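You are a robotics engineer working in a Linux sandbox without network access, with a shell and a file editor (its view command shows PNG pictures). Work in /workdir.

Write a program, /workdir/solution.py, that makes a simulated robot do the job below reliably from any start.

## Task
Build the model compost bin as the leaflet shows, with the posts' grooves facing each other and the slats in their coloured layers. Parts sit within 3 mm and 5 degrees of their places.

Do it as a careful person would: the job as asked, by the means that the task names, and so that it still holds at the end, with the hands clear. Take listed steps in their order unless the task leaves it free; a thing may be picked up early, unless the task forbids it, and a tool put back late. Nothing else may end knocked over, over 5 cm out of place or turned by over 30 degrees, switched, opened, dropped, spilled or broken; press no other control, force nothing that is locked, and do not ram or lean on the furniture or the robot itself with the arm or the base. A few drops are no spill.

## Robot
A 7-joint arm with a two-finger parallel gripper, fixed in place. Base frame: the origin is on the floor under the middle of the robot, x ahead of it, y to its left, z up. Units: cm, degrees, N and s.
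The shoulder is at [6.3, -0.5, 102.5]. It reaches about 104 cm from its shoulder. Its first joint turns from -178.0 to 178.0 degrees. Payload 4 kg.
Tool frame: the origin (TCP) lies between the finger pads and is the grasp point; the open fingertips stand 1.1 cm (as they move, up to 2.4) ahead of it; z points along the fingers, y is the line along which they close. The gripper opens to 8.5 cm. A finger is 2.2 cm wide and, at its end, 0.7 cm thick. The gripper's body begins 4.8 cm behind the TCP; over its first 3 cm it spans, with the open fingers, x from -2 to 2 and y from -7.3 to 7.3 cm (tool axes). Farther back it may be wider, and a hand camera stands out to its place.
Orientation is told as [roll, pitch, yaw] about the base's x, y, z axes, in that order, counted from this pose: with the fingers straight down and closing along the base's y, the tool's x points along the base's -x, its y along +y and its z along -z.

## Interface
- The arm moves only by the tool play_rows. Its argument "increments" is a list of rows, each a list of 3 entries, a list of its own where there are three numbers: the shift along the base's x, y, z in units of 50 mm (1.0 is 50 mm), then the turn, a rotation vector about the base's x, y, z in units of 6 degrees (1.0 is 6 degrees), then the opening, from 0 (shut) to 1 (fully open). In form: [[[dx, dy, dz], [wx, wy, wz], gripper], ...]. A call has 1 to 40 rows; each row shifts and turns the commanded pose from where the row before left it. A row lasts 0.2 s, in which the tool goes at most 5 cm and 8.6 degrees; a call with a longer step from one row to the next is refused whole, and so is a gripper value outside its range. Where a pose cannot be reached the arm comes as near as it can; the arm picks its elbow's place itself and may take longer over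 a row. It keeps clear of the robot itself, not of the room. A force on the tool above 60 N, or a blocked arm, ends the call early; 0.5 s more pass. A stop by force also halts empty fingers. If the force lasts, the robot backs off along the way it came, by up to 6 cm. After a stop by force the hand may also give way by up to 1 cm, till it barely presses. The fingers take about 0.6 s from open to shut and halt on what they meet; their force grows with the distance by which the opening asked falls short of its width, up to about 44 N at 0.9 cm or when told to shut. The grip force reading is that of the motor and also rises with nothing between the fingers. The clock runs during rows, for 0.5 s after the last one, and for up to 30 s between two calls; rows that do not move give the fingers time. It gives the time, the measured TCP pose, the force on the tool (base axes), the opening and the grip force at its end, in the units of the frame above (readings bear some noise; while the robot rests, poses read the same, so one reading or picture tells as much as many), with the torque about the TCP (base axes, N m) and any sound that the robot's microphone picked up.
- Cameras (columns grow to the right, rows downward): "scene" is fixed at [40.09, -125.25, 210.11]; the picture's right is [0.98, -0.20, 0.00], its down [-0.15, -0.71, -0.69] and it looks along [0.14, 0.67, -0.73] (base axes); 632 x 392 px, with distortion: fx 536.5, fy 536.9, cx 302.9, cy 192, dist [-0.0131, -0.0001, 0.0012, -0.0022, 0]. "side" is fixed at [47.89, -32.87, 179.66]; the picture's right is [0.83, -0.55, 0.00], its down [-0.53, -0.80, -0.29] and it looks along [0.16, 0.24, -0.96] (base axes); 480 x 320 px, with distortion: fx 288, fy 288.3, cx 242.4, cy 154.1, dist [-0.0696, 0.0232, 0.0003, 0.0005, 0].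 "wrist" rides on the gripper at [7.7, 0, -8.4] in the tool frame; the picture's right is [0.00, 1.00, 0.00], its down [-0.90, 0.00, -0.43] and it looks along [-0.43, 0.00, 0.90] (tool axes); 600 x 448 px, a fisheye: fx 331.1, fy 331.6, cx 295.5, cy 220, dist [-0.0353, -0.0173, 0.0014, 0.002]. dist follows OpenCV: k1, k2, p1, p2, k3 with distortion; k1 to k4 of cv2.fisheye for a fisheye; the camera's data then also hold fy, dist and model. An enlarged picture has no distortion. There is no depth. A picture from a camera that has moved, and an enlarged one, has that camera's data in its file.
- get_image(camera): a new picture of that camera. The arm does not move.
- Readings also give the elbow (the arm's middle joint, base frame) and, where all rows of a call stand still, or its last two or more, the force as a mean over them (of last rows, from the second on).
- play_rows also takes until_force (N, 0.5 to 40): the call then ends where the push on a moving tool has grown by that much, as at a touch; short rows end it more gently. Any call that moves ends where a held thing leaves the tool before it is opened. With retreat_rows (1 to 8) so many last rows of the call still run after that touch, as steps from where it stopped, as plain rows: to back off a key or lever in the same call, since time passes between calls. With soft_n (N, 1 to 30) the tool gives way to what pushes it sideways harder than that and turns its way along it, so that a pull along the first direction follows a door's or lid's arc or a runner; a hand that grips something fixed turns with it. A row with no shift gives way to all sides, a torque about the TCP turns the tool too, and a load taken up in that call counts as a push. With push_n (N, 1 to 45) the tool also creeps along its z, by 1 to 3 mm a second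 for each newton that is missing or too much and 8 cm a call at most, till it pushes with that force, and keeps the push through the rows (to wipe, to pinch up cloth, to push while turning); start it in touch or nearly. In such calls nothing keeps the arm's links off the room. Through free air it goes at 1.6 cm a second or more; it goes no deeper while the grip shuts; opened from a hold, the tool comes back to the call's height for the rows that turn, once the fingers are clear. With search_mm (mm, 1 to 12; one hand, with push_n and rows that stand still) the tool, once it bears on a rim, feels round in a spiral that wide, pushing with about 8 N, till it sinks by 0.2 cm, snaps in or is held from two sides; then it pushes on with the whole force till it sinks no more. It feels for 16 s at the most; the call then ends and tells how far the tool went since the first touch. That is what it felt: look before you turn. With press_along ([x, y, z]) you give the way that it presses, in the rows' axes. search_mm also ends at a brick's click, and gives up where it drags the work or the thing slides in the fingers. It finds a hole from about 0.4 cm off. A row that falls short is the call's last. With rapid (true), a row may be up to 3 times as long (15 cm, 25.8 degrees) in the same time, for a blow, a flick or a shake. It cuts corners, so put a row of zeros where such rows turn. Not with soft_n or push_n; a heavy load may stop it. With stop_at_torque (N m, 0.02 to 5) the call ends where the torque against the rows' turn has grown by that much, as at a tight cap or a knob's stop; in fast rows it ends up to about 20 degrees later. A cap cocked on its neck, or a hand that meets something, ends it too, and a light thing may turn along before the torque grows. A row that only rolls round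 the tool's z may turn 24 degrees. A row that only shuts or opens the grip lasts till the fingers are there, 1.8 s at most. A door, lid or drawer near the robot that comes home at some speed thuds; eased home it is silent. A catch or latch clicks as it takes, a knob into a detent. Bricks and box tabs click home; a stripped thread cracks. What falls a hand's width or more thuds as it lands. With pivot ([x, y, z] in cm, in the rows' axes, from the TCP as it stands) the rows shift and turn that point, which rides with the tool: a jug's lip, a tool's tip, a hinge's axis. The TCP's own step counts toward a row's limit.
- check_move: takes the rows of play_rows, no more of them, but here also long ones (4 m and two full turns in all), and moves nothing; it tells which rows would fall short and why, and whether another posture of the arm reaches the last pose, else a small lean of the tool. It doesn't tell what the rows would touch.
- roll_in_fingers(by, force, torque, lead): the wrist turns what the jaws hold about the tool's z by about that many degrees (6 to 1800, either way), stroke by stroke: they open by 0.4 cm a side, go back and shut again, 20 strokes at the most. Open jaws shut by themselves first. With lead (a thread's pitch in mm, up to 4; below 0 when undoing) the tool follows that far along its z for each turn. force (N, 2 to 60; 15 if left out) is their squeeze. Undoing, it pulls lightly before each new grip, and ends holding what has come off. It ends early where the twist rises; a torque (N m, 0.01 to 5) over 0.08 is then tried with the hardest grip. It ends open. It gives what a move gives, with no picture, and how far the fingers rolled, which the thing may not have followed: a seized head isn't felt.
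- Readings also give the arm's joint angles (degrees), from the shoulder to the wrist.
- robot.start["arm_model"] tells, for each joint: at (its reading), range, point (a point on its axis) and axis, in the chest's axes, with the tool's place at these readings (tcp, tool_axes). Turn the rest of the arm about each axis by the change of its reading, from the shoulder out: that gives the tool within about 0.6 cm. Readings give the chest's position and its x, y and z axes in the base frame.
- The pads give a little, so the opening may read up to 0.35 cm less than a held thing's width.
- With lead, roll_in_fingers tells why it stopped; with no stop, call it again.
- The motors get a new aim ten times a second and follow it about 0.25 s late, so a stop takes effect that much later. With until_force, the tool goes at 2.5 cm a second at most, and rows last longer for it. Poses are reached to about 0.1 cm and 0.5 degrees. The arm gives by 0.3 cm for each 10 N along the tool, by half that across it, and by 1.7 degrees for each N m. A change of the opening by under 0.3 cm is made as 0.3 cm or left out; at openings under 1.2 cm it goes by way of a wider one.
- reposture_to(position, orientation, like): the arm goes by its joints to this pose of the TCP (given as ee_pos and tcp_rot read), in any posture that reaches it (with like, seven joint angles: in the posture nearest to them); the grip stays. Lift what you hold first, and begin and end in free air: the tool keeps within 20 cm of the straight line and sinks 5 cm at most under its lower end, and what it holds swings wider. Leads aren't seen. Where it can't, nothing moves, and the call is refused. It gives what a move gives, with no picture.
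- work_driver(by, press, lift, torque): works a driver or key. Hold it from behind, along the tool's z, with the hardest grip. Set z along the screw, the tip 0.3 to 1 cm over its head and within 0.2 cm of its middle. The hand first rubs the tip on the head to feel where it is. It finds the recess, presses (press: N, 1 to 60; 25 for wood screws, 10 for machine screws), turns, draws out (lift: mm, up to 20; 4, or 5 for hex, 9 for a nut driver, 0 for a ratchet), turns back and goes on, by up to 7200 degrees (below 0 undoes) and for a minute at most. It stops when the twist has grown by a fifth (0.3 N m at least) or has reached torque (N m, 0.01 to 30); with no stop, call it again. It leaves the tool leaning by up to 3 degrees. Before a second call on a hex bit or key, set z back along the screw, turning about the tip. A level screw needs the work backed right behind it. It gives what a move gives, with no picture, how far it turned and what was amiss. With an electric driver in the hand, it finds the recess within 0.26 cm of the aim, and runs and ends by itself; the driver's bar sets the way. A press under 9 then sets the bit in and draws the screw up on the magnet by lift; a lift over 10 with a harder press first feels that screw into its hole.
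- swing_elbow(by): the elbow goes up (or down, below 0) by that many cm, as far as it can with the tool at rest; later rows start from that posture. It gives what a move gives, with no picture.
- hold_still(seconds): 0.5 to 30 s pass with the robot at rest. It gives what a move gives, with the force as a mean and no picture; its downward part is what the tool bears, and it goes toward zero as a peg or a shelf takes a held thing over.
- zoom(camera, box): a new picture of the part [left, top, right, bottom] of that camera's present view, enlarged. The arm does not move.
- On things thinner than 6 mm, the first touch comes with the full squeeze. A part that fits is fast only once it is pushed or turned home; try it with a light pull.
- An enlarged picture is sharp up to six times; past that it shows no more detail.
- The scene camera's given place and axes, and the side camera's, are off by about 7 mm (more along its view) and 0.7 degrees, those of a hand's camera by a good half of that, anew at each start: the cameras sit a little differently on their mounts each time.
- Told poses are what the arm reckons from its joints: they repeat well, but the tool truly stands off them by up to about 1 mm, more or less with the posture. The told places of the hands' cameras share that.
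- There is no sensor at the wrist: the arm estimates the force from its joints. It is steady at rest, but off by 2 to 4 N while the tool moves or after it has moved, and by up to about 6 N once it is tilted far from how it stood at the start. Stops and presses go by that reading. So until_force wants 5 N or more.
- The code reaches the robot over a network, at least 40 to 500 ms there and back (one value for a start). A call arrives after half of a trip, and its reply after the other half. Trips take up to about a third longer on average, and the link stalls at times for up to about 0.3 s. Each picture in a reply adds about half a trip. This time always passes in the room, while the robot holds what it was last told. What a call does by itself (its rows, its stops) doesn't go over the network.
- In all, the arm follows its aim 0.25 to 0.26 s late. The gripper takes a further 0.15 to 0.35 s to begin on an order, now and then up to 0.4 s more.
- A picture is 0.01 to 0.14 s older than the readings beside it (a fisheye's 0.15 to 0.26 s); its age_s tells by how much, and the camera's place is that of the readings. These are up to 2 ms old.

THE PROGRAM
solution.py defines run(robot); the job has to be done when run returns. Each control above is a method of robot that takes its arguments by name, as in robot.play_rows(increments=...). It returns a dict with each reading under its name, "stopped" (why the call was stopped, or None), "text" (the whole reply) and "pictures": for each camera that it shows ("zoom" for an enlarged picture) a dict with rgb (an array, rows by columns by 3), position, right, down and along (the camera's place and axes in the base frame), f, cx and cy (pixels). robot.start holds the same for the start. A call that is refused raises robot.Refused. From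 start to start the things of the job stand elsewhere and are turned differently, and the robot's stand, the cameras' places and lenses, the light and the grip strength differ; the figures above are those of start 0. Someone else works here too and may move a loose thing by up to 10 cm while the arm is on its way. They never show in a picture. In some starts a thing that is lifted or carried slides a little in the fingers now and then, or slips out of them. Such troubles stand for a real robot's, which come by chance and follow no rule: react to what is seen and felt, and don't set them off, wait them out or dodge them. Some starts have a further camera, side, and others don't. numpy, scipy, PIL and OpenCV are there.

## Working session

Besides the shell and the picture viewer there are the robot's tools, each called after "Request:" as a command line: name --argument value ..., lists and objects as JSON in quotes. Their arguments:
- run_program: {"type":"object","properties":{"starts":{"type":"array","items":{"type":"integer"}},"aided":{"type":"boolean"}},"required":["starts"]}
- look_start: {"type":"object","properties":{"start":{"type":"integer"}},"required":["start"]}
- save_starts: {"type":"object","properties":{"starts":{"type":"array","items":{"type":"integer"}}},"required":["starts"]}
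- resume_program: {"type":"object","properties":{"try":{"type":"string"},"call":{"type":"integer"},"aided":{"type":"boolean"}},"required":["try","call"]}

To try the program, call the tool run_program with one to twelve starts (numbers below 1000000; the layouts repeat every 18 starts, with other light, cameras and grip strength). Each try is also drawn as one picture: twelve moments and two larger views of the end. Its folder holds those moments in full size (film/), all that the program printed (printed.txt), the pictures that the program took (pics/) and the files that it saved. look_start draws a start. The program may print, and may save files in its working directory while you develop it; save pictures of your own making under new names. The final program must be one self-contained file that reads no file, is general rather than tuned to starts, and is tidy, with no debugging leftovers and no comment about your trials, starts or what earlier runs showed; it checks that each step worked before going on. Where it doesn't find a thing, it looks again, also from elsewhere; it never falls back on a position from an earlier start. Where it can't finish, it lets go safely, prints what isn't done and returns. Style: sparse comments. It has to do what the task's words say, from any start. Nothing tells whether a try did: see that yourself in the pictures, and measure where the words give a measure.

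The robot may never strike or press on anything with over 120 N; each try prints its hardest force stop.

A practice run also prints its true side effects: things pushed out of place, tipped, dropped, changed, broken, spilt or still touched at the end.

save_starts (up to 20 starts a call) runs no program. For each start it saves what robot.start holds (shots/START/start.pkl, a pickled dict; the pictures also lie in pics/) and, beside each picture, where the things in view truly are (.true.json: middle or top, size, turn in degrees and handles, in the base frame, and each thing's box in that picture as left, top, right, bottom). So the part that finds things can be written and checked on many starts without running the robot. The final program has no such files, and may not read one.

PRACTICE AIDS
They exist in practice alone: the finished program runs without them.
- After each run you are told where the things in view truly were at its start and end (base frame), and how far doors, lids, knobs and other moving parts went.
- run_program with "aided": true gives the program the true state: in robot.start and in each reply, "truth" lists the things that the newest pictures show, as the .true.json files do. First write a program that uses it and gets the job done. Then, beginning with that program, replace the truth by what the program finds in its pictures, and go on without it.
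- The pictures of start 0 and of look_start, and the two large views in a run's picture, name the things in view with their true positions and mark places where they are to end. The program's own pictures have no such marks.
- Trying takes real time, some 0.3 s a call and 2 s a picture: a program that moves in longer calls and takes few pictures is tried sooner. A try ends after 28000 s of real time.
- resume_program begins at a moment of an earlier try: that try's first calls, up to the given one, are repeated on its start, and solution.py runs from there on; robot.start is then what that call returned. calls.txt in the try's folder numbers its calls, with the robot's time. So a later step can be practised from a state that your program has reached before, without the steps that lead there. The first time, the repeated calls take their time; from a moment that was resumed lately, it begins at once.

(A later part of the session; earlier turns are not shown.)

View /workdir/view/t.png

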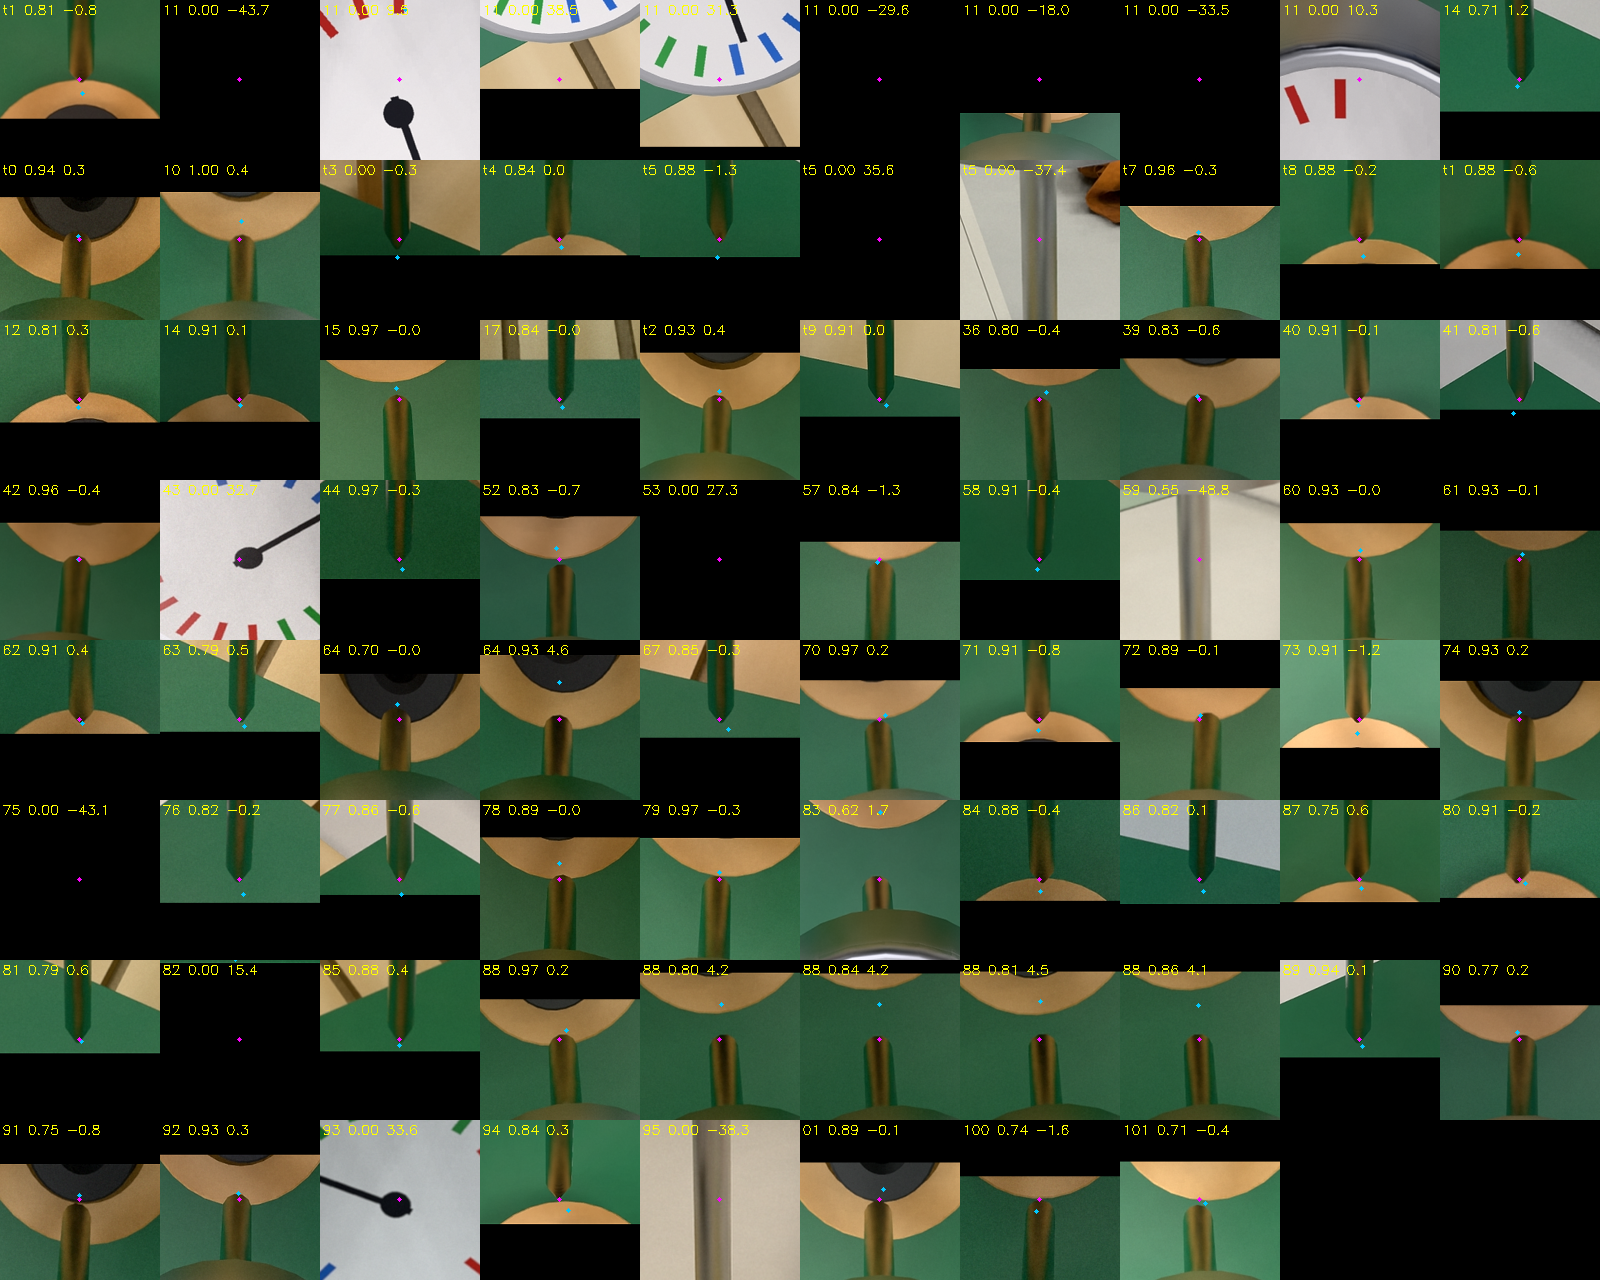

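```bash
cd /workdir && wc -l src/*.py && cat src/b_vision.py
```

```text
   289 src/a_geom.py
   238 src/b_vision.py
   162 src/c_detect.py
   161 src/d_arm.py
   229 src/e_plan.py
   523 src/f_scene.py
   501 src/g_job.py
   198 src/z_dbg.py
  2301 total


# ---------------------------------------------------------------- pictures and model fitting

class View:
    """One picture with its camera; `mount` corrects the told place of the camera."""

    def __init__(self, picture, mount, hand=(), white=None):
        self.rgb = picture['rgb']
        self.image = self.rgb.astype(np.float32)
        u, _, vt = np.linalg.svd(np.stack([picture[k] for k in ('right', 'down', 'along')], 1))
        self.told = pose(picture['position'], u @ vt)
        self.focal = np.array([picture['f'], picture.get('fy', picture['f'])])
        self.centre = np.array([picture['cx'], picture['cy']])
        self.fisheye = picture['dist'] if picture.get('model') == 'fisheye' else None
        self.size = np.array(self.rgb.shape[1::-1])
        self.hand, self.white, self.tensor = list(hand), white, (None, None)
        self.remount(mount)

    def remount(self, mount):
        T = nudged(self.told, mount)
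        self.axes, self.eye, self.plans = T[:3, :3], T[:3, 3], {}
        return self

    def project(self, points):
        q = (points - self.eye) @ self.axes
        if self.fisheye is None:
            return q[..., :2] / np.maximum(q[..., 2:], 1e-3) * self.focal + self.centre
        h = np.hypot(q[..., 0], q[..., 1]) + 1e-9
        t = np.minimum(np.arctan2(h, q[..., 2]), 1.5)
        t = t * np.polyval([*self.fisheye[::-1], 1], t * t)
        return q[..., :2] * (t / h)[..., None] * self.focal + self.centre

    def covers(self, uv, rim=3):
        inside = ((uv > rim) & (uv < self.size - 1 - rim)).all(-1)
        return inside if self.fisheye is None else inside & (norm((uv - self.centre) / self.focal, axis=-1) < 0.97)

    def scale(self, points):
        return self.focal[0] / norm(points - self.eye, axis=-1)

    def sample(self, image, uv):
        flat = uv.reshape(-1, uv.shape[-2], 2).astype(np.float32)
        out = cv2.remap(image, flat, None, cv2.INTER_LINEAR, borderMode=cv2.BORDER_REPLICATE)
        return out.reshape(uv.shape[:-1] + image.shape[2:])

    def gradients(self, blur):
        """Colour structure tensor, scaled so that a step of one level gives one."""
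        blur = max(1.0, round(2 * blur) / 2)
        if blur != self.tensor[0]:
            smooth = cv2.GaussianBlur(self.image, (0, 0), blur)
            gx, gy = (cv2.Sobel(smooth, cv2.CV_32F, *d, scale=blur * 2.5 / 8) for d in ((1, 0), (0, 1)))
            self.tensor = blur, np.stack([(gx * gx).mean(2), (gx * gy).mean(2), (gy * gy).mean(2)], 2)
        return self.tensor[1]

    def visible(self, shape, T, others):
        lines = shape.edges(carry(inv(T), self.eye))
        world = carry(T, lines)
        uv = self.project(world)
        keep = self.covers(uv).all(1) & (norm(uv[:, 1] - uv[:, 0], axis=1) > 1.5)
        return lines[keep & ~Solids(self.hand + list(others)).hide(self.eye, world.reshape(-1, 3)).reshape(-1, 2).any(1)]

    def match(self, lines, reach):
        """For each segment the picture edge near it: point, normal, contrast and weight."""
        uv = self.project(lines)
        along, middle = uv[:, 1] - uv[:, 0], uv.mean(1)
        normal = unit(along)[:, ::-1] * [1, -1]
        step = np.maximum(0.6, reach * self.scale(lines.mean(1)) / 8)
        ticks = np.arange(-14, 15)
        grid = (uv[:, 0, None, None] + along[:, None, None] * np.linspace(0.05, 0.95, 9)[:, None, None]
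                + (normal * step[:, None])[:, None, None] * ticks[:, None])
        profile = self.sample(self.image, grid).mean(1)
        slope = norm(ndimage.gaussian_filter1d(profile, 1.5, axis=1, order=1), axis=2) * 2.2
        peak = (slope[:, 1:-1] >= slope[:, :-2]) & (slope[:, 1:-1] > slope[:, 2:])
        merit = peak * np.sqrt(slope[:, 1:-1]) * np.maximum(0, 1 - (ticks[1:-1] / 10) ** 2)
        i, k = np.arange(len(lines)), merit.argmax(1) + 1
        a, b, c = slope[i, k - 1], slope[i, k], slope[i, k + 1]
        offset = (ticks[k] + 0.5 * (a - c) / np.minimum(a - 2 * b + c, -1e-6)) * step
        contrast = np.where(merit.max(1) > 0, b, 0)
        apart = middle[:, None] - middle[None]
        crowded = ((np.abs(normal @ normal.T) > 0.95) & (np.abs((apart * normal[:, None]).sum(2)) < 4)
                   & (np.abs((apart * unit(along)[:, None]).sum(2)) < 0.45 * norm(along, axis=1)[:, None])
                   & (norm(lines.mean(1)[:, None] - lines.mean(1), axis=2) > 0.25)).any(1)
        weight = np.clip((contrast - 2) / 6, 0, 1) * np.where(crowded, 0.2, 1.0)
        return middle + normal * np.where(contrast > 0, offset, 0)[:, None], normal, contrast, weight

    def misfit(self, lines, matches):
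        """Distances (cm) of segments from the edges that they were matched to."""
        point, normal = matches[:2]
        return ((self.project(lines).mean(1) - point) * normal).sum(1) / self.scale(lines.mean(1))


def descend(residual, x, sigma, weight, noise, rounds=4):
    """Robust least squares with a prior of the given spread around zero; spread 0 fixes a value."""
    free = np.flatnonzero(sigma)
    x = np.array(x, float)
    for _ in range(rounds):
        r = residual(x)
        J = np.stack([(residual(x + 1e-3 * np.eye(len(x))[k]) - r) / 1e-3 for k in free], 1)
        w = weight / (1 + (r / noise) ** 2) / (2 * noise) ** 2
        x[free] -= np.linalg.solve(J.T @ (J * w[:, None]) + np.diag(sigma[free] ** -2.0),
                                   J.T @ (w * r) + x[free] * sigma[free] ** -2.0)
    return x


def fit(views, shape, T, sigma, others=(), reach=0.3, frame=None):
    """Pose of a shape by its edges, and the share of its edges that the pictures confirm.

    `sigma` is the spread of the guess T along and about the axes of `frame`."""
    frame = pose(carry(T, shape.middle)) if frame is None else frame
    rest, x, sigma = inv(frame) @ T, np.zeros(6), np.array(sigma, float)
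    finest = 2.5 / max(v.scale(frame[:3, 3]) for v in views)
    for window in [max(finest, reach / 2 ** k) for k in range(5)]:
        T = nudged(frame, x) @ rest
        seen = [(v, lines) for v in views for lines in [v.visible(shape, T, others)] if len(lines)]
        if sum(len(lines) for _, lines in seen) < 8:
            return T, 0.0
        matches = [v.match(carry(T, lines), window) for v, lines in seen]

        def residual(y):
            S = nudged(frame, y) @ rest
            return np.concatenate([v.misfit(carry(S, lines), m) for (v, lines), m in zip(seen, matches)])

        x = descend(residual, x, sigma, np.concatenate([m[3] for m in matches]), window / 4)
    contrast = np.concatenate([m[2] for m in matches])
    close = np.abs(residual(x)) < np.concatenate([0.025 + 0.6 / v.scale(carry(T, l.mean(1))) for v, l in seen])
    return nudged(frame, x) @ rest, float(np.mean(close & (contrast > 3.5)))


def scan(views, shape, guesses, span, step, others=(), keep=3, plane=np.eye(3)[:2]):
    """The best few poses among the guesses, each shifted over a grid in a plane, judged by edges."""
    ticks = np.arange(-round(span / step), round(span / step) + 1) * step
    shifts = np.array(list(itertools.product(ticks, ticks))) @ plane
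    found = []
    for T in guesses:
        total, count = np.zeros(len(shifts)), 10
        for v in views:
            lines = carry(T, v.visible(shape, T, others))
            if not len(lines):
                continue
            lines = lines[::1 + len(lines) // 90]
            uv, middle = v.project(lines), lines.mean(1)
            ny, nx = (unit(uv[:, 1] - uv[:, 0]) * [-1, 1]).T
            tensor = v.sample(v.gradients(0.6 * step * v.scale(middle[0])), v.project(middle + shifts[:, None]))
            across = (tensor * np.stack([nx * nx, 2 * nx * ny, ny * ny], 1)).sum(2)
            energy = tensor[..., 0] + tensor[..., 2]
            total += ((2 * across - energy) / (energy + 60) * (energy / (energy + 1000) + 1) / 2).sum(1)
            count += len(lines)
        found.append((total.max() / count, shifted(T, shifts[total.argmax()])))
    return [T for _, T in sorted(found, key=lambda f: -f[0])[:keep]]


def fit_held(views, shape, T, sigma, pads, levelled=False):
    """Pose of a held part: as it was taken or levelled, unless a slide along the pads fits clearly better."""
    shifts = sorted(np.r_[-0.45:0.5:0.15], key=abs) if levelled else [0]
    firm = max((fit(views, shape, T @ pose([x, 0, 0]), sigma * [0.3, 1, 0.2, 1, 0.1, 1], (), 0.15, pads) for x in shifts),
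               key=lambda f: f[1])
    if firm[1] > (0.74 if levelled else 0.95):
        return firm

    def pivoted(angles):
        return [pads @ turned(ry(a)) @ inv(pads) @ T for a in angles]

    def merit(found):
        change = np.r_[difference(np.eye(4), inv(pads) @ found[0] @ inv(T) @ pads)] / sigma
        return found[1] - 0.1 * np.log1p(0.1 * norm(change[::2]) ** 2)

    plane = pads[:3, [0, 2]].T
    near, far = pivoted(np.r_[-18:19:1.5]), pivoted(np.r_[19.5:39:1.5, -19.5:-39:-1.5])
    sunk = [shifted(S, 2.4 * plane[1]) for S in near]
    guesses = [T] + [S for around, span in ((near, 0.5), (near, 1.4), (far, 0.7), (sunk, 1.2))
                     for S in scan(views, shape, around, span, span / 16, (), 3, plane)]
    slid = max((fit(views, shape, S, sigma, (), 0.15, pads) for S in guesses), key=merit)
    if slid[1] < 0.7:
        slid = max([slid] + [fit(views, shape, S, sigma * [1, 3, 1, 6, 1, 6], (), 0.4, pads) for S in guesses], key=merit)
    log('     tight %.2f loose %.2f' % (firm[1], slid[1]), np.r_[difference(np.eye(4), inv(pads) @ slid[0] @ inv(T) @ pads)])  #DBG
    return slid if merit(slid) > firm[1] + 0.05 else firm


def swings(T, axis, angles):
    """The thermometer's pose turned about the middle of its dial."""
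    return [T @ pose(DIAL_H / 2 * UP, spin(a * axis @ T[:3, :3])) @ pose(-DIAL_H / 2 * UP) for a in angles]


def fit_tip(view, T, across):
    """The thermometer's pose, swung till its stem ends where the picture shows it to, and its share of edges."""
    shape = SHAPES['thermometer']
    poses = sorted(swings(T, across, np.arange(-13, 13.1, 0.25)),
                   key=lambda S: norm(view.project(carry(S, -STEM_L * UP)) - view.project(T[:3, 3])))
    tips = np.array([carry(S, -STEM_L * UP) for S in poses])
    uv = view.project(tips[:, None] + np.outer([-0.42, -0.34, 0.34, 0.42, -0.12, -0.06, 0, 0.06, 0.12], across))
    colours = np.log(view.sample(cv2.GaussianBlur(view.image, (0, 0), 1.2), uv) + 25)
    contrast = np.minimum(*(norm(colours[:, 4:] - colours[:, k:k + 2].mean(1, keepdims=True), axis=2) for k in (0, 2)))
    shown = view.covers(uv).all(1) & ~Solids(placed(T, shape.solids[:1], 0.1)).hide(view.eye, tips)
    stem = np.where(shown, np.clip(np.sort(contrast)[:, -2:].mean(1) / 0.12 - 1, 0, 1), 0.5)
    ending = np.correlate(stem, np.repeat([0.1, -0.1], 10))
    DBG['tip'] = stem, ending, ending.argmax()  #DBG
    if ending.max() < 0.6:
        return T, 0.0
    k = ending.argmax() + 7
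    sight = unit(tips[k] - view.eye)
    frame = pose(tips[k], np.stack([np.cross(across, sight), across, sight], 1))
    return fit([view], shape, poses[k], [0.01, 0.1, 0.3, 1.5, 2.0, 0.01], (), 0.15, frame)


def fit_by_tip(view, T, sigma, pads):
    """Pose of the thermometer held by its dial, which alone tells too little of where the stem points."""
    shape, across = SHAPES['thermometer'], pads[:3, 1]
    found = []
    for angles in ([0], range(-16, 17, 2), range(-60, -16, 2), range(18, 61, 2)):
        for S in scan([view], shape, swings(T, across, angles), 1.2, 0.075, (), 2, pads[:3, [0, 2]].T):
            found.append(fit_tip(view, fit([view], shape, S, sigma * [1, 1, 1, 1, 0.2, 1], (), 0.15, pads)[0], across))
    log('     by tip', [('%.2f' % s, '%.1f' % (difference(T, S)[1] @ across)) for S, s in found])  #DBG
    return max(found, key=lambda f: f[1])


def calibrate(views, base, mount, others=()):
    """Error of the camera's mount and pose of the base, from pictures of the base."""
    shape = SHAPES['base']
    flat = [2, 2, 1, 0.2, 0.2, 5]
    seen = []
    for v in views:
        guesses = [raised(base, h) @ turned(rz(a)) for a in range(-4, 5, 2) for h in (-2, -1, 0, 1, 2)]
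        guesses = scan([v.remount(mount)], shape, guesses, 2.0, 0.15, others)
        T, share = max((fit([v], shape, S, [1, 1, 2, 2, 2, 3], others) for S in guesses), key=lambda f: f[1])
        if share > 0.6:
            lines = v.visible(shape, T, others)
            seen.append((v, lines, v.match(carry(T, lines), 0.1)))
    if len(seen) < 4:
        return None

    def residual(x):
        T = nudged(base, x[6:])
        return np.concatenate([v.remount(x[:6]).misfit(carry(T, lines), m) for v, lines, m in seen])

    x = np.r_[mount, np.zeros(6)]
    for noise in (1.0, 0.3, 0.1, 0.04):
        x = descend(residual, x, np.array([1.0] * 6 + flat), np.concatenate([m[3] for *_, m in seen]), noise)
    return x[:6], nudged(base, x[6:]), float(np.median(np.abs(residual(x))))
```

```bash
cd /workdir && cat src/a_geom.py && cat src/c_detect.py
```

```text
"""Builds the model compost bin. Units: cm, degrees, N."""
import contextlib
import itertools
from collections import namedtuple

import cv2
import numpy as np
from scipy import ndimage, optimize, sparse
from scipy.sparse.csgraph import dijkstra
from scipy.spatial.transform import Rotation

norm, inv = np.linalg.norm, np.linalg.inv
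UP = np.array([0.0, 0.0, 1.0])


# ---------------------------------------------------------------- geometry

def spin(vector):
    return cv2.Rodrigues(np.radians(np.array(vector, float)))[0]


def rx(angle):
    return spin([angle, 0, 0])


def ry(angle):
    return spin([0, angle, 0])


def rz(angle):
    return spin([0, 0, angle])


def pose(place=(0, 0, 0), axes=np.eye(3)):
    T = np.eye(4)
    T[:3, :3], T[:3, 3] = axes, place
    return T


def turned(axes):
    return pose(axes=axes)


def shifted(T, by):
    return pose(by) @ T


def raised(T, by):
    return shifted(T, by * UP)


def carry(T, points):
    return np.asarray(points, float) @ T[:3, :3].T + T[:3, 3]


def nudged(T, step):
    return T @ pose(step[:3], spin(step[3:]))


def difference(A, B):
    """Shift and rotation vector that lead from pose A to pose B, in the base's axes."""
    return B[:3, 3] - A[:3, 3], Rotation.from_matrix(B[:3, :3] @ A[:3, :3].T).as_rotvec(degrees=True)


def nearest(poses, T):
    return min(poses, key=lambda S: norm(difference(S, T)[1]))


def between(A, B, share):
    shift, turn = difference(A, B)
    return pose(A[:3, 3] + share * shift, spin(share * turn) @ A[:3, :3])


def bearing(v):
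    return np.degrees(np.arctan2(v[..., 1], v[..., 0]))


def slant(v):
    return np.degrees(np.arctan2(np.hypot(v[..., 0], v[..., 1]), v[..., 2]))


def unit(v):
    return v / norm(v, axis=-1, keepdims=True)


def block(x, y, z):
    low, high = np.array([x, y, z], float).T
    return pose((low + high) / 2), (high - low) / 2, False


def rod(radius, z):
    return pose([0, 0, (z[0] + z[1]) / 2]), np.array([radius, radius, (z[1] - z[0]) / 2]), True


def placed(T, solids, grow=0.0):
    return [(T @ S, half + grow, is_round) for S, half, is_round in solids]


class Solids:
    """A set of boxes and cylinders."""

    def __init__(self, solids):
        self.solids = list(solids)
        frames = np.array([s[0] for s in solids])
        self.axes, self.centre = frames[:, :3, :3], frames[:, None, :3, 3]
        self.half = np.array([s[1] for s in solids])[:, None]
        self.round = np.array([s[2] for s in solids])

    def plus(self, solids):
        return Solids(self.solids + solids)

    def distances(self, points, which=slice(None)):
        q = np.abs((points - self.centre[which]) @ self.axes[which])
        r = self.round[which]
        q[r, :, 0] = np.hypot(q[r, :, 0], q[r, :, 1])
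        q -= self.half[which]
        q[r, :, 1] = -np.inf
        return norm(np.maximum(q, 0), axis=2) + np.minimum(q.max(2), 0)

    def gap(self, points, enough=3.0):
        """Least distance of the points from the solids, up to `enough`."""
        extent = (np.abs(self.axes) * self.half).sum(2) + enough
        centre = self.centre[:, 0]
        points = points[points[:, 2] < (centre + extent)[:, 2].max()]
        if not len(points):
            return enough
        near = ((centre - extent < points.max(0)) & (centre + extent > points.min(0))).all(1)
        return min(enough, self.distances(points, near).min()) if near.any() else enough

    def hit(self, origins, ways):
        """How far along each way, in its own lengths, the first solid lies."""
        origins, ways = np.broadcast_arrays(origins, ways)
        if len(ways) > 3000:
            return np.concatenate([self.hit(origins[k:k + 3000], ways[k:k + 3000]) for k in range(0, len(ways), 3000)])
        o, d = (origins - self.centre) @ self.axes, ways @ self.axes + 1e-12
        first, second = (-self.half - o) / d, (self.half - o) / d
        enter, leave = np.minimum(first, second), np.maximum(first, second)
        r = self.round
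        a, b = (d[r, :, :2] ** 2).sum(2), (d[r, :, :2] * o[r, :, :2]).sum(2)
        root = b * b - a * ((o[r, :, :2] ** 2).sum(2) - self.half[r, :, 0] ** 2)
        root = np.where(root > 0, np.sqrt(np.abs(root)), -1.0)
        enter[r, :, 0], leave[r, :, 0] = (-b - root) / a, (-b + root) / a
        enter = np.maximum(enter.max(2), 0)
        return np.where(enter < leave.min(2), enter, np.inf).min(0)

    def hide(self, eye, points):
        return self.hit(eye, points - eye) < 1


def strokes(corners, piece, closed=True):
    """Short line segments along a polygon, leaving out its corners."""
    corners = np.array(corners, float)
    out = []
    for a, b in list(zip(corners, np.roll(corners, -1, 0)))[:None if closed else -1]:
        length = norm(b - a)
        rim = min(0.15, 0.12 * piece / length + 0.03 / length)
        p = a + np.linspace(rim, 1 - rim, max(1, round(length / piece)) + 1)[:, None] * (b - a)
        out.append(np.stack([p[:-1], p[1:]], 1))
    return np.concatenate(out)


def rectangle(a, b, z, x=0.0, y=0.0):
    return [[x + a, y + b, z], [x - a, y + b, z], [x - a, y - b, z], [x + a, y - b, z]]


def ring(radius, z, n=24):
    a = np.arange(n + 1) * 2 * np.pi / n
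    radius *= 1 + (np.pi / n) ** 2 / 3
    p = np.stack([radius * np.cos(a), radius * np.sin(a), np.full(n + 1, z)], 1)
    return np.stack([p[:-1], p[1:]], 1)


def skin(solids, spacing):
    """Points on the surfaces of solids."""
    out = []
    for S, half, is_round in solids:
        ticks = [np.linspace(-h, h, int(np.ceil(2 * h / spacing)) + 1) for h in half]
        if is_round:
            p = np.concatenate([ring(half[0], z, max(6, int(7 * half[0] / spacing)))[:, 0] for z in ticks[2]])
        else:
            p = np.array(list(itertools.product(*ticks)))
            p = p[(np.abs(p) > half - 1e-6).any(1)]
        out.append(carry(S, p))
    return np.concatenate(out)


def patches(solid, count=450):
    """Points on a solid, and their normals scaled by the area that each stands for."""
    S, half, is_round = solid
    cells = np.maximum(2, np.round(half * np.sqrt(count / 2 / (half @ np.roll(half, 1))))).astype(int)
    ticks = [((np.arange(n) + 0.5) / n * 2 - 1) * h for n, h in zip(cells, half)]
    points, normals = [], []
    for axis, side in itertools.product(range(3), (-1, 1)):
        p = np.array(list(itertools.product(*[[side * half[k]] if k == axis else ticks[k] for k in range(3)])))
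        normal = np.tile(side * np.eye(3)[axis], (len(p), 1))
        if is_round:
            p[:, :2] *= (np.abs(p[:, :2]).max(1) / (norm(p[:, :2], axis=1) + 1e-9))[:, None]
            normal = np.pi / 4 * (normal if axis == 2 else unit(p * [1, 1, 0]))
        points.append(carry(S, p))
        normals.append(normal * 4 * half.prod() / half[axis] / len(p))
    return np.concatenate(points), np.concatenate(normals)


class Shape:
    def __init__(self, solids, lines, core=None):
        self.solids, self.lines = solids, np.concatenate(lines)
        self.core = Solids(placed(np.eye(4), core or solids, -0.012))
        self.skin = skin(solids, 0.8)
        self.middle = (self.skin.min(0) + self.skin.max(0)) / 2
        self.points, self.normals = patches(solids[0])

    def facets(self, T, eye):
        """Surface points in pose T, and the area that each shows to an eye."""
        points = carry(T, self.points)
        return points, np.maximum(0, (self.normals @ T[:3, :3].T * unit(eye - points)).sum(1))

    def edges(self, eye):
        """The edge segments that an eye (in the shape's frame) sees."""
        lines = [self.lines]
        for S, (radius, _, h), is_round in self.solids:
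            if is_round and norm(eye[:2]) > radius:
                for side in (1, -1):
                    a = np.arctan2(eye[1], eye[0]) + side * np.arccos(radius / norm(eye[:2]))
                    p = S[:3, 3] + [radius * np.cos(a), radius * np.sin(a), 0]
                    lines.append(strokes([p - h * UP, p + h * UP], min(h, 1.1), False))
        lines = np.concatenate(lines)
        return lines[~self.core.hide(eye, lines.mean(1))]


class Plank(Shape):
    """A board on edge, with its long edges bevelled."""

    def __init__(self, length, thickness, height, bevel):
        a, b = length / 2 - 0.02, thickness / 2

        def long_edges(y, z):
            return [strokes([[-a, v, w], [a, v, w]], 1.2, False) for v in (-y, y) for w in (z, height - z)]

        ends = [strokes([[x, y, 0.2], [x, y, height - 0.2]], 1.0, False) for x in (-a, a) for y in (-b, b)]
        tips = [strokes([[x, 0.08 - b, z], [x, b - 0.08, z]], 0.11, False) for x in (-a, a) for z in (0.04, height - 0.04)]
        super().__init__([block((-length / 2, length / 2), (-b, b), (0, height))], long_edges(b, bevel) + ends + tips,
                         [block((-a, a), (-b, b), (bevel, height - bevel))])
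        self.outline = np.concatenate(long_edges(b - bevel, 0) + ends)
        self.body = self.core.plus(placed(np.eye(4), [block((-a, a), (bevel - b, b - bevel), (0, height))], -0.012))

    def edges(self, eye):
        """Seen on its face, only its outline shows well."""
        if abs(eye[1]) < abs(eye[2] - self.middle[2]):
            return super().edges(eye)
        return self.outline[np.isinf(self.body.hit(eye, self.outline.mean(1) - eye))]


# ---------------------------------------------------------------- the kit

TABLE = 74.0
BASE_H, SOCKET_DEPTH, PITCH, BOARD_H, SLOT_DEPTH = 2.2, 1.5, 7.0, 1.2, 0.8
POST_H, TUBE_H, SLAT_H, LID_H, COLLAR_H, LID_FOOT = 11.1, 14.5, 3.2, 0.8, 2.0, 0.4
DIAL_R, DIAL_H, STEM_R, STEM_L, REST_TILT, HOLDER_H = 1.8, 1.2, 0.22, 7.0, 14.0, 7.2
COLOURS = ('brown', 'green', 'yellow')
CORNERS = [(-1, -1), (1, -1), (1, 1), (-1, 1)]
POST_SECTION = [(1.2, 1.2), (0.35, 1.2), (0.35, 0.6), (-0.35, 0.6), (-0.35, 1.2), (-1.2, 1.2), (-1.2, -1.2),
                (1.2, -1.2), (1.2, -0.35), (0.6, -0.35), (0.6, 0.35), (1.2, 0.35)]


def post_edges():
    """The grooves are open at the top and end above the foot."""
    lines = [strokes([[*p, POST_H] for p in POST_SECTION], 0.45), strokes(rectangle(1.2, 1.2, 0), 0.45)]
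    lines += [strokes([[x, y, 0 if abs(x) == abs(y) else SOCKET_DEPTH], [x, y, POST_H]], 0.9, False) for x, y in POST_SECTION]
    return lines + [strokes([[*POST_SECTION[k], SOCKET_DEPTH] for k in ends], 0.25, False) for ends in ((1, 4), (8, 11))]


SHAPES = {
    'base': Shape([block((-10, 10), (-10, 10), (-BASE_H, 0))],
                  [strokes(rectangle(10, 10, 0), 2.0), ring(1.15, 0, 12)]
                  + [strokes(rectangle(1.25, 1.25, 0, PITCH * a, PITCH * b), 0.8) for a, b in CORNERS]),
    'post': Shape([block((-1.2, 1.2), (-1.2, 1.2), (0, POST_H))], post_edges()),
    'tube': Shape([rod(1.1, (0, TUBE_H))], [ring(1.1, 0), ring(1.1, TUBE_H), ring(0.55, TUBE_H, 12)]),
    'slat': Plank(12.7, 0.6, SLAT_H, 0.15),
    'lid': Shape([block((-8.7, 8.7), (-8.7, 8.7), (0, LID_H)), rod(2.2, (-LID_FOOT, LID_H + COLLAR_H))],
                 [strokes(rectangle(8.7, 8.7, z), 1.2) for z in (0, LID_H)]
                 + [ring(2.2, LID_H + 0.02), ring(2.2, LID_H + COLLAR_H), ring(1.2, LID_H + COLLAR_H)]),
    'thermometer': Shape([rod(DIAL_R, (0, DIAL_H)), rod(STEM_R, (0.6 - STEM_L, 0))],
                         [ring(DIAL_R, 0), ring(DIAL_R, DIAL_H)]),
    'holder': Shape([rod(1.1, (0, HOLDER_H))], [ring(1.1, 0.02), ring(1.1, HOLDER_H), ring(0.32, HOLDER_H, 8)]),
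    'socket': Shape([block((-1, 1), (-1, 1), (-1, -0.5))], [strokes(rectangle(1.27, 1.27, 0), 0.35)]),
    'hole': Shape([block((-0.5, 0.5), (-0.5, 0.5), (-1, -0.5))], [ring(1.15, 0)]),
    'slot': Shape([block((-6, 6), (-0.2, 0.2), (-1, -0.5))], [strokes(rectangle(6.46, 0.38, 0), 0.4)]),
}
SHAPES['rack'] = SHAPES['tray'] = Shape([block((-15, 15), (-15.2, 15.2), (-BOARD_H, 0))], [strokes(rectangle(15, 15.2, 0), 2.0)])


# ---------------------------------------------------------------- finding things by colour

CELL = 0.2
GROUND = np.stack(np.meshgrid(np.arange(24, 96, CELL), np.arange(-80, 64, CELL), [0.0], indexing='ij'), -1)[:, :, 0]
# Ranges, with their softness, of redness, blueness and brightness.
MATERIALS = {
    'base': ((-0.06, 0.14, 0.06), (-0.14, 0.18, 0.08), (0.26, 0.62, 0.08)),
    'wood': ((0.12, 0.26, 0.05), (-0.55, -0.16, 0.08), (0.5, 2, 0.1)),
    'post': ((0.25, 0.58, 0.04), (-1.5, -0.25, 0.1), (0.16, 2, 0.1)),
    'lid': ((-3, -0.27, 0.1), (-0.62, 0.1, 0.1), (-1, 2, 0.1)),
    'brown': ((0.27, 0.78, 0.08), (-4, 1, 0.1), (-1, 0.38, 0.08)),
    'green': ((-0.78, -0.08, 0.1), (-4, -0.55, 0.1), (-1, 2, 0.1)),
    'yellow': ((0.17, 0.37, 0.06), (-4, -0.75, 0.15), (0.2, 2, 0.08)),
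}
ALIKE = {'post': ('post', 'yellow', 'brown'), 'yellow': ('yellow', 'post'), 'brown': ('brown', 'post', 'tube'),
         'tube': ('tube', 'brown'), 'green': ('green',), 'lid': ('lid', 'green')}


def band(x, low, high, soft):
    return np.clip((x - low) / soft + 0.5, 0, 1) * np.clip((high - x) / soft + 0.5, 0, 1)


def table_white(views):
    """The colour of the white table; its hue is taken from where the pictures are not overexposed."""
    samples = []
    for v in views:
        uv = v.project(GROUND[60:300:4, 50:620:4] + TABLE * UP)
        samples.append(v.sample(v.image, uv)[v.covers(uv)])
    table = np.concatenate(samples)
    low, high = table.min(1), table.max(1)
    grey = table[(high < 248) & (low > 0.75 * high) & (low > 0.55 * np.percentile(low, 80))]
    hue = np.median(grey / grey[:, 1:2], 0)
    return hue * np.median(table[(low >= np.percentile(low, 70)) & (low <= np.percentile(low, 92))] / hue, 0).max()


def tint(view, material):
    """How well each pixel matches a material, judged against the white of the table."""
    grain = float(np.clip(view.focal[0] / 500, 1, 2.5))
    r, g, b = cv2.split((cv2.GaussianBlur(view.image, (0, 0), 0.7 * grain) + 2) / (view.white + 2))
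    red, blue = np.log(r / g) + 0.1 * g, np.log(b / g)
    if material == 'tube':
        return band(r - g, -0.04, 0.05, 0.02) * band(g - b, -1, 0.11, 0.03) * band(g, -1, 0.29, 0.06)
    reds, blues, greens = MATERIALS[material]
    return band(red, *reds) * band(blue, *blues) * band(g, *greens)


def strange_edges(view, outlines):
    """How dense round each pixel the sharp edges are that the known outlines do not account for."""
    def slope(blur):
        smooth = cv2.GaussianBlur(np.log(view.image + 100), (0, 0), blur)
        return np.hypot(cv2.Sobel(smooth, -1, 1, 0), cv2.Sobel(smooth, -1, 0, 1)).mean(2)

    cm, grain = view.focal[0] / (view.eye[2] - TABLE), view.focal[0] / 500
    unknown, uv = np.ones(view.size[::-1], np.float32), view.project(outlines)
    cv2.polylines(unknown, uv[view.covers(uv, -200).all(1)].astype(np.int32), False, 0, int(0.6 * cm))
    fine = slope(grain)
    sharp = np.clip((fine - 1.3 * slope(3 * grain) - 2 * np.median(fine)) / 0.04 - 0.25, 0, 1) * unknown
    return cv2.GaussianBlur(sharp, (0, 0), 0.4 * cm)


def colour_share(views, material, shape, T, others):
    """The share of a shape's visible surface that has the material's colour."""
    matching, total = 0.0, 0.5
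    for v in views:
        points, area = shape.facets(T, v.eye)
        uv = v.project(points)
        area = area * (v.covers(uv) & ~Solids(v.hand + list(others)).hide(v.eye, points))
        matching, total = matching + area @ v.sample(tint(v, material), uv), total + area.sum()
    return matching / total


def unobstructed(view, z, solids):
    """The coarse cells of a plane in whose direction the picture shows none of the solids."""
    points = GROUND[1::3, 1::3] + z * UP
    free = view.covers(view.project(points), 8)
    free[free] = ~Solids(solids).hide(view.eye, view.eye + 1.5 * (points[free] - view.eye))
    return cv2.erode(free.astype(np.float32), np.ones((3, 3)))


def plan_view(views, cue, heights, known=()):
    """Map over the table of where the pictures agree at the given heights on a material, or on another cue."""
    total = weight = 1e-4
    for v in views:
        match = np.sqrt(cue(v) if callable(cue) else tint(v, cue))
        for z in heights:
            if z not in v.plans:
                points = GROUND[1::3, 1::3] + z * UP
                sharpness = np.minimum(v.scale(points) / 6, 2.0) ** 3
                v.plans[z] = v.project(points).astype(np.float32), (unobstructed(v, z, v.hand) * sharpness).astype(np.float32)
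            uv, w = v.plans[z]
            uv, w = (cv2.resize(a, GROUND.shape[1::-1]) for a in (uv, w * unobstructed(v, z, known) if known else w))
            total, weight = total + w * v.sample(match, uv), weight + w
    return ((total / (weight + 0.05)) ** 2).astype(np.float32)


def peaks(plan, half, yaws, count, least=0.2, contrast=0.8):
    """Places and turns at which a rectangle of the given half size stands out in a map."""
    n = int((np.hypot(*half) + 1) / CELL) + 2
    offsets = np.stack(np.meshgrid(*[np.arange(-n, n + 1) * CELL] * 2, indexing='ij'), -1)
    score, turn = np.full(plan.shape, -1.0), np.zeros(plan.shape)
    for yaw in yaws:
        out = (np.abs(offsets @ rz(yaw)[:2, :2]) - half).max(-1)
        inside, around = band(out, -99, 0, CELL), band(out, 0, 1, CELL)
        match = cv2.filter2D(plan, -1, inside / inside.sum() - contrast * around / around.sum())
        score, turn = np.maximum(score, match), np.where(match > score, yaw, turn)
    found = []
    while len(found) < count and score.max() > least:
        at = np.unravel_index(score.argmax(), score.shape)
        T = pose(GROUND[at], rz(turn[at]))
        found.append((T, float(score[at])))
        score[(np.abs(carry(inv(T), GROUND)[..., :2]) < 2 * np.array(half) + 0.6).all(-1)] = -1
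    return found


def covered(view, solids):
    """The pixels of an enlarged picture that show one of the solids."""
    uv = np.stack(np.meshgrid(*[np.arange(2.5, n, 6) for n in view.size]), -1)
    rays = np.dstack([(uv - view.centre) / view.focal, np.ones(uv.shape[:2])]) @ view.axes.T
    hit = np.isfinite(Solids(solids).hit(view.eye, rays.reshape(-1, 3))).reshape(uv.shape[:2])
    return cv2.resize(hit.astype(np.float32), view.rgb.shape[1::-1])


def evidence(view, material, alike, screens):
    """For each pixel, how much it speaks for or against a thing of the material that is not yet known."""
    vote = tint(view, material) - 0.45
    vote = np.where(covered(view, view.hand + screens) > 0.2, np.maximum(vote, 0), vote) * (covered(view, view.hand + alike) < 0.2)
    vote[[0, -1]] = vote[:, [0, -1]] = 0
    return cv2.GaussianBlur(vote, (0, 0), 2.0)


def lump(views, votes, centre, world):
    """Middle and axes (shortest first) of the largest piece of free space near a centre that all pictures vote for."""
    ticks = np.arange(-11, 11.1, 0.4)
    grid = np.stack(np.meshgrid(ticks, ticks, np.arange(0.2, 20, 0.4), indexing='ij'), -1) + [*centre[:2], TABLE]
    opinions = np.array([v.sample(vote, v.project(grid)) for v, vote in zip(views, votes)])
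    full = (np.maximum(opinions, 0) + 2 * np.minimum(opinions, 0)).sum(0) > 0.7
    full[full] = world.distances(grid[full]).min(0) > 0
    pieces, count = ndimage.label(full, np.ones((3, 3, 3)))
    points = grid[pieces == np.bincount(pieces.ravel())[1:].argmax() + 1] if count else []
    if len(points) < 20:
        return None
    return points.mean(0), np.linalg.eigh(np.cov(points.T))[1].T


def cover_best(views, votes, shape, T, floor, penalty):
    """The pose near T in which the shape's outlines hold the most votes, and their sum."""
    frame = pose(carry(T, shape.middle))
    rest = inv(frame) @ T

    def loss(x):
        S = nudged(frame, x) @ rest
        total = 40 * penalty(S)
        for v, vote in zip(views, votes):
            points, area = shape.facets(S, v.eye)
            total -= (area * np.clip((points[:, 2] - floor) / 0.3 + 0.5, 0, 1)) @ v.sample(vote, v.project(points))
        return total

    best = optimize.minimize(loss, np.zeros(6), method='Nelder-Mead', options=dict(
        initial_simplex=np.r_[np.zeros((1, 6)), np.diag([0.8, 0.8, -0.8, 12, 12, 12])], xatol=0.1, fatol=0.02, maxfev=450))
    return nudged(frame, best.x) @ rest, -best.fun
```

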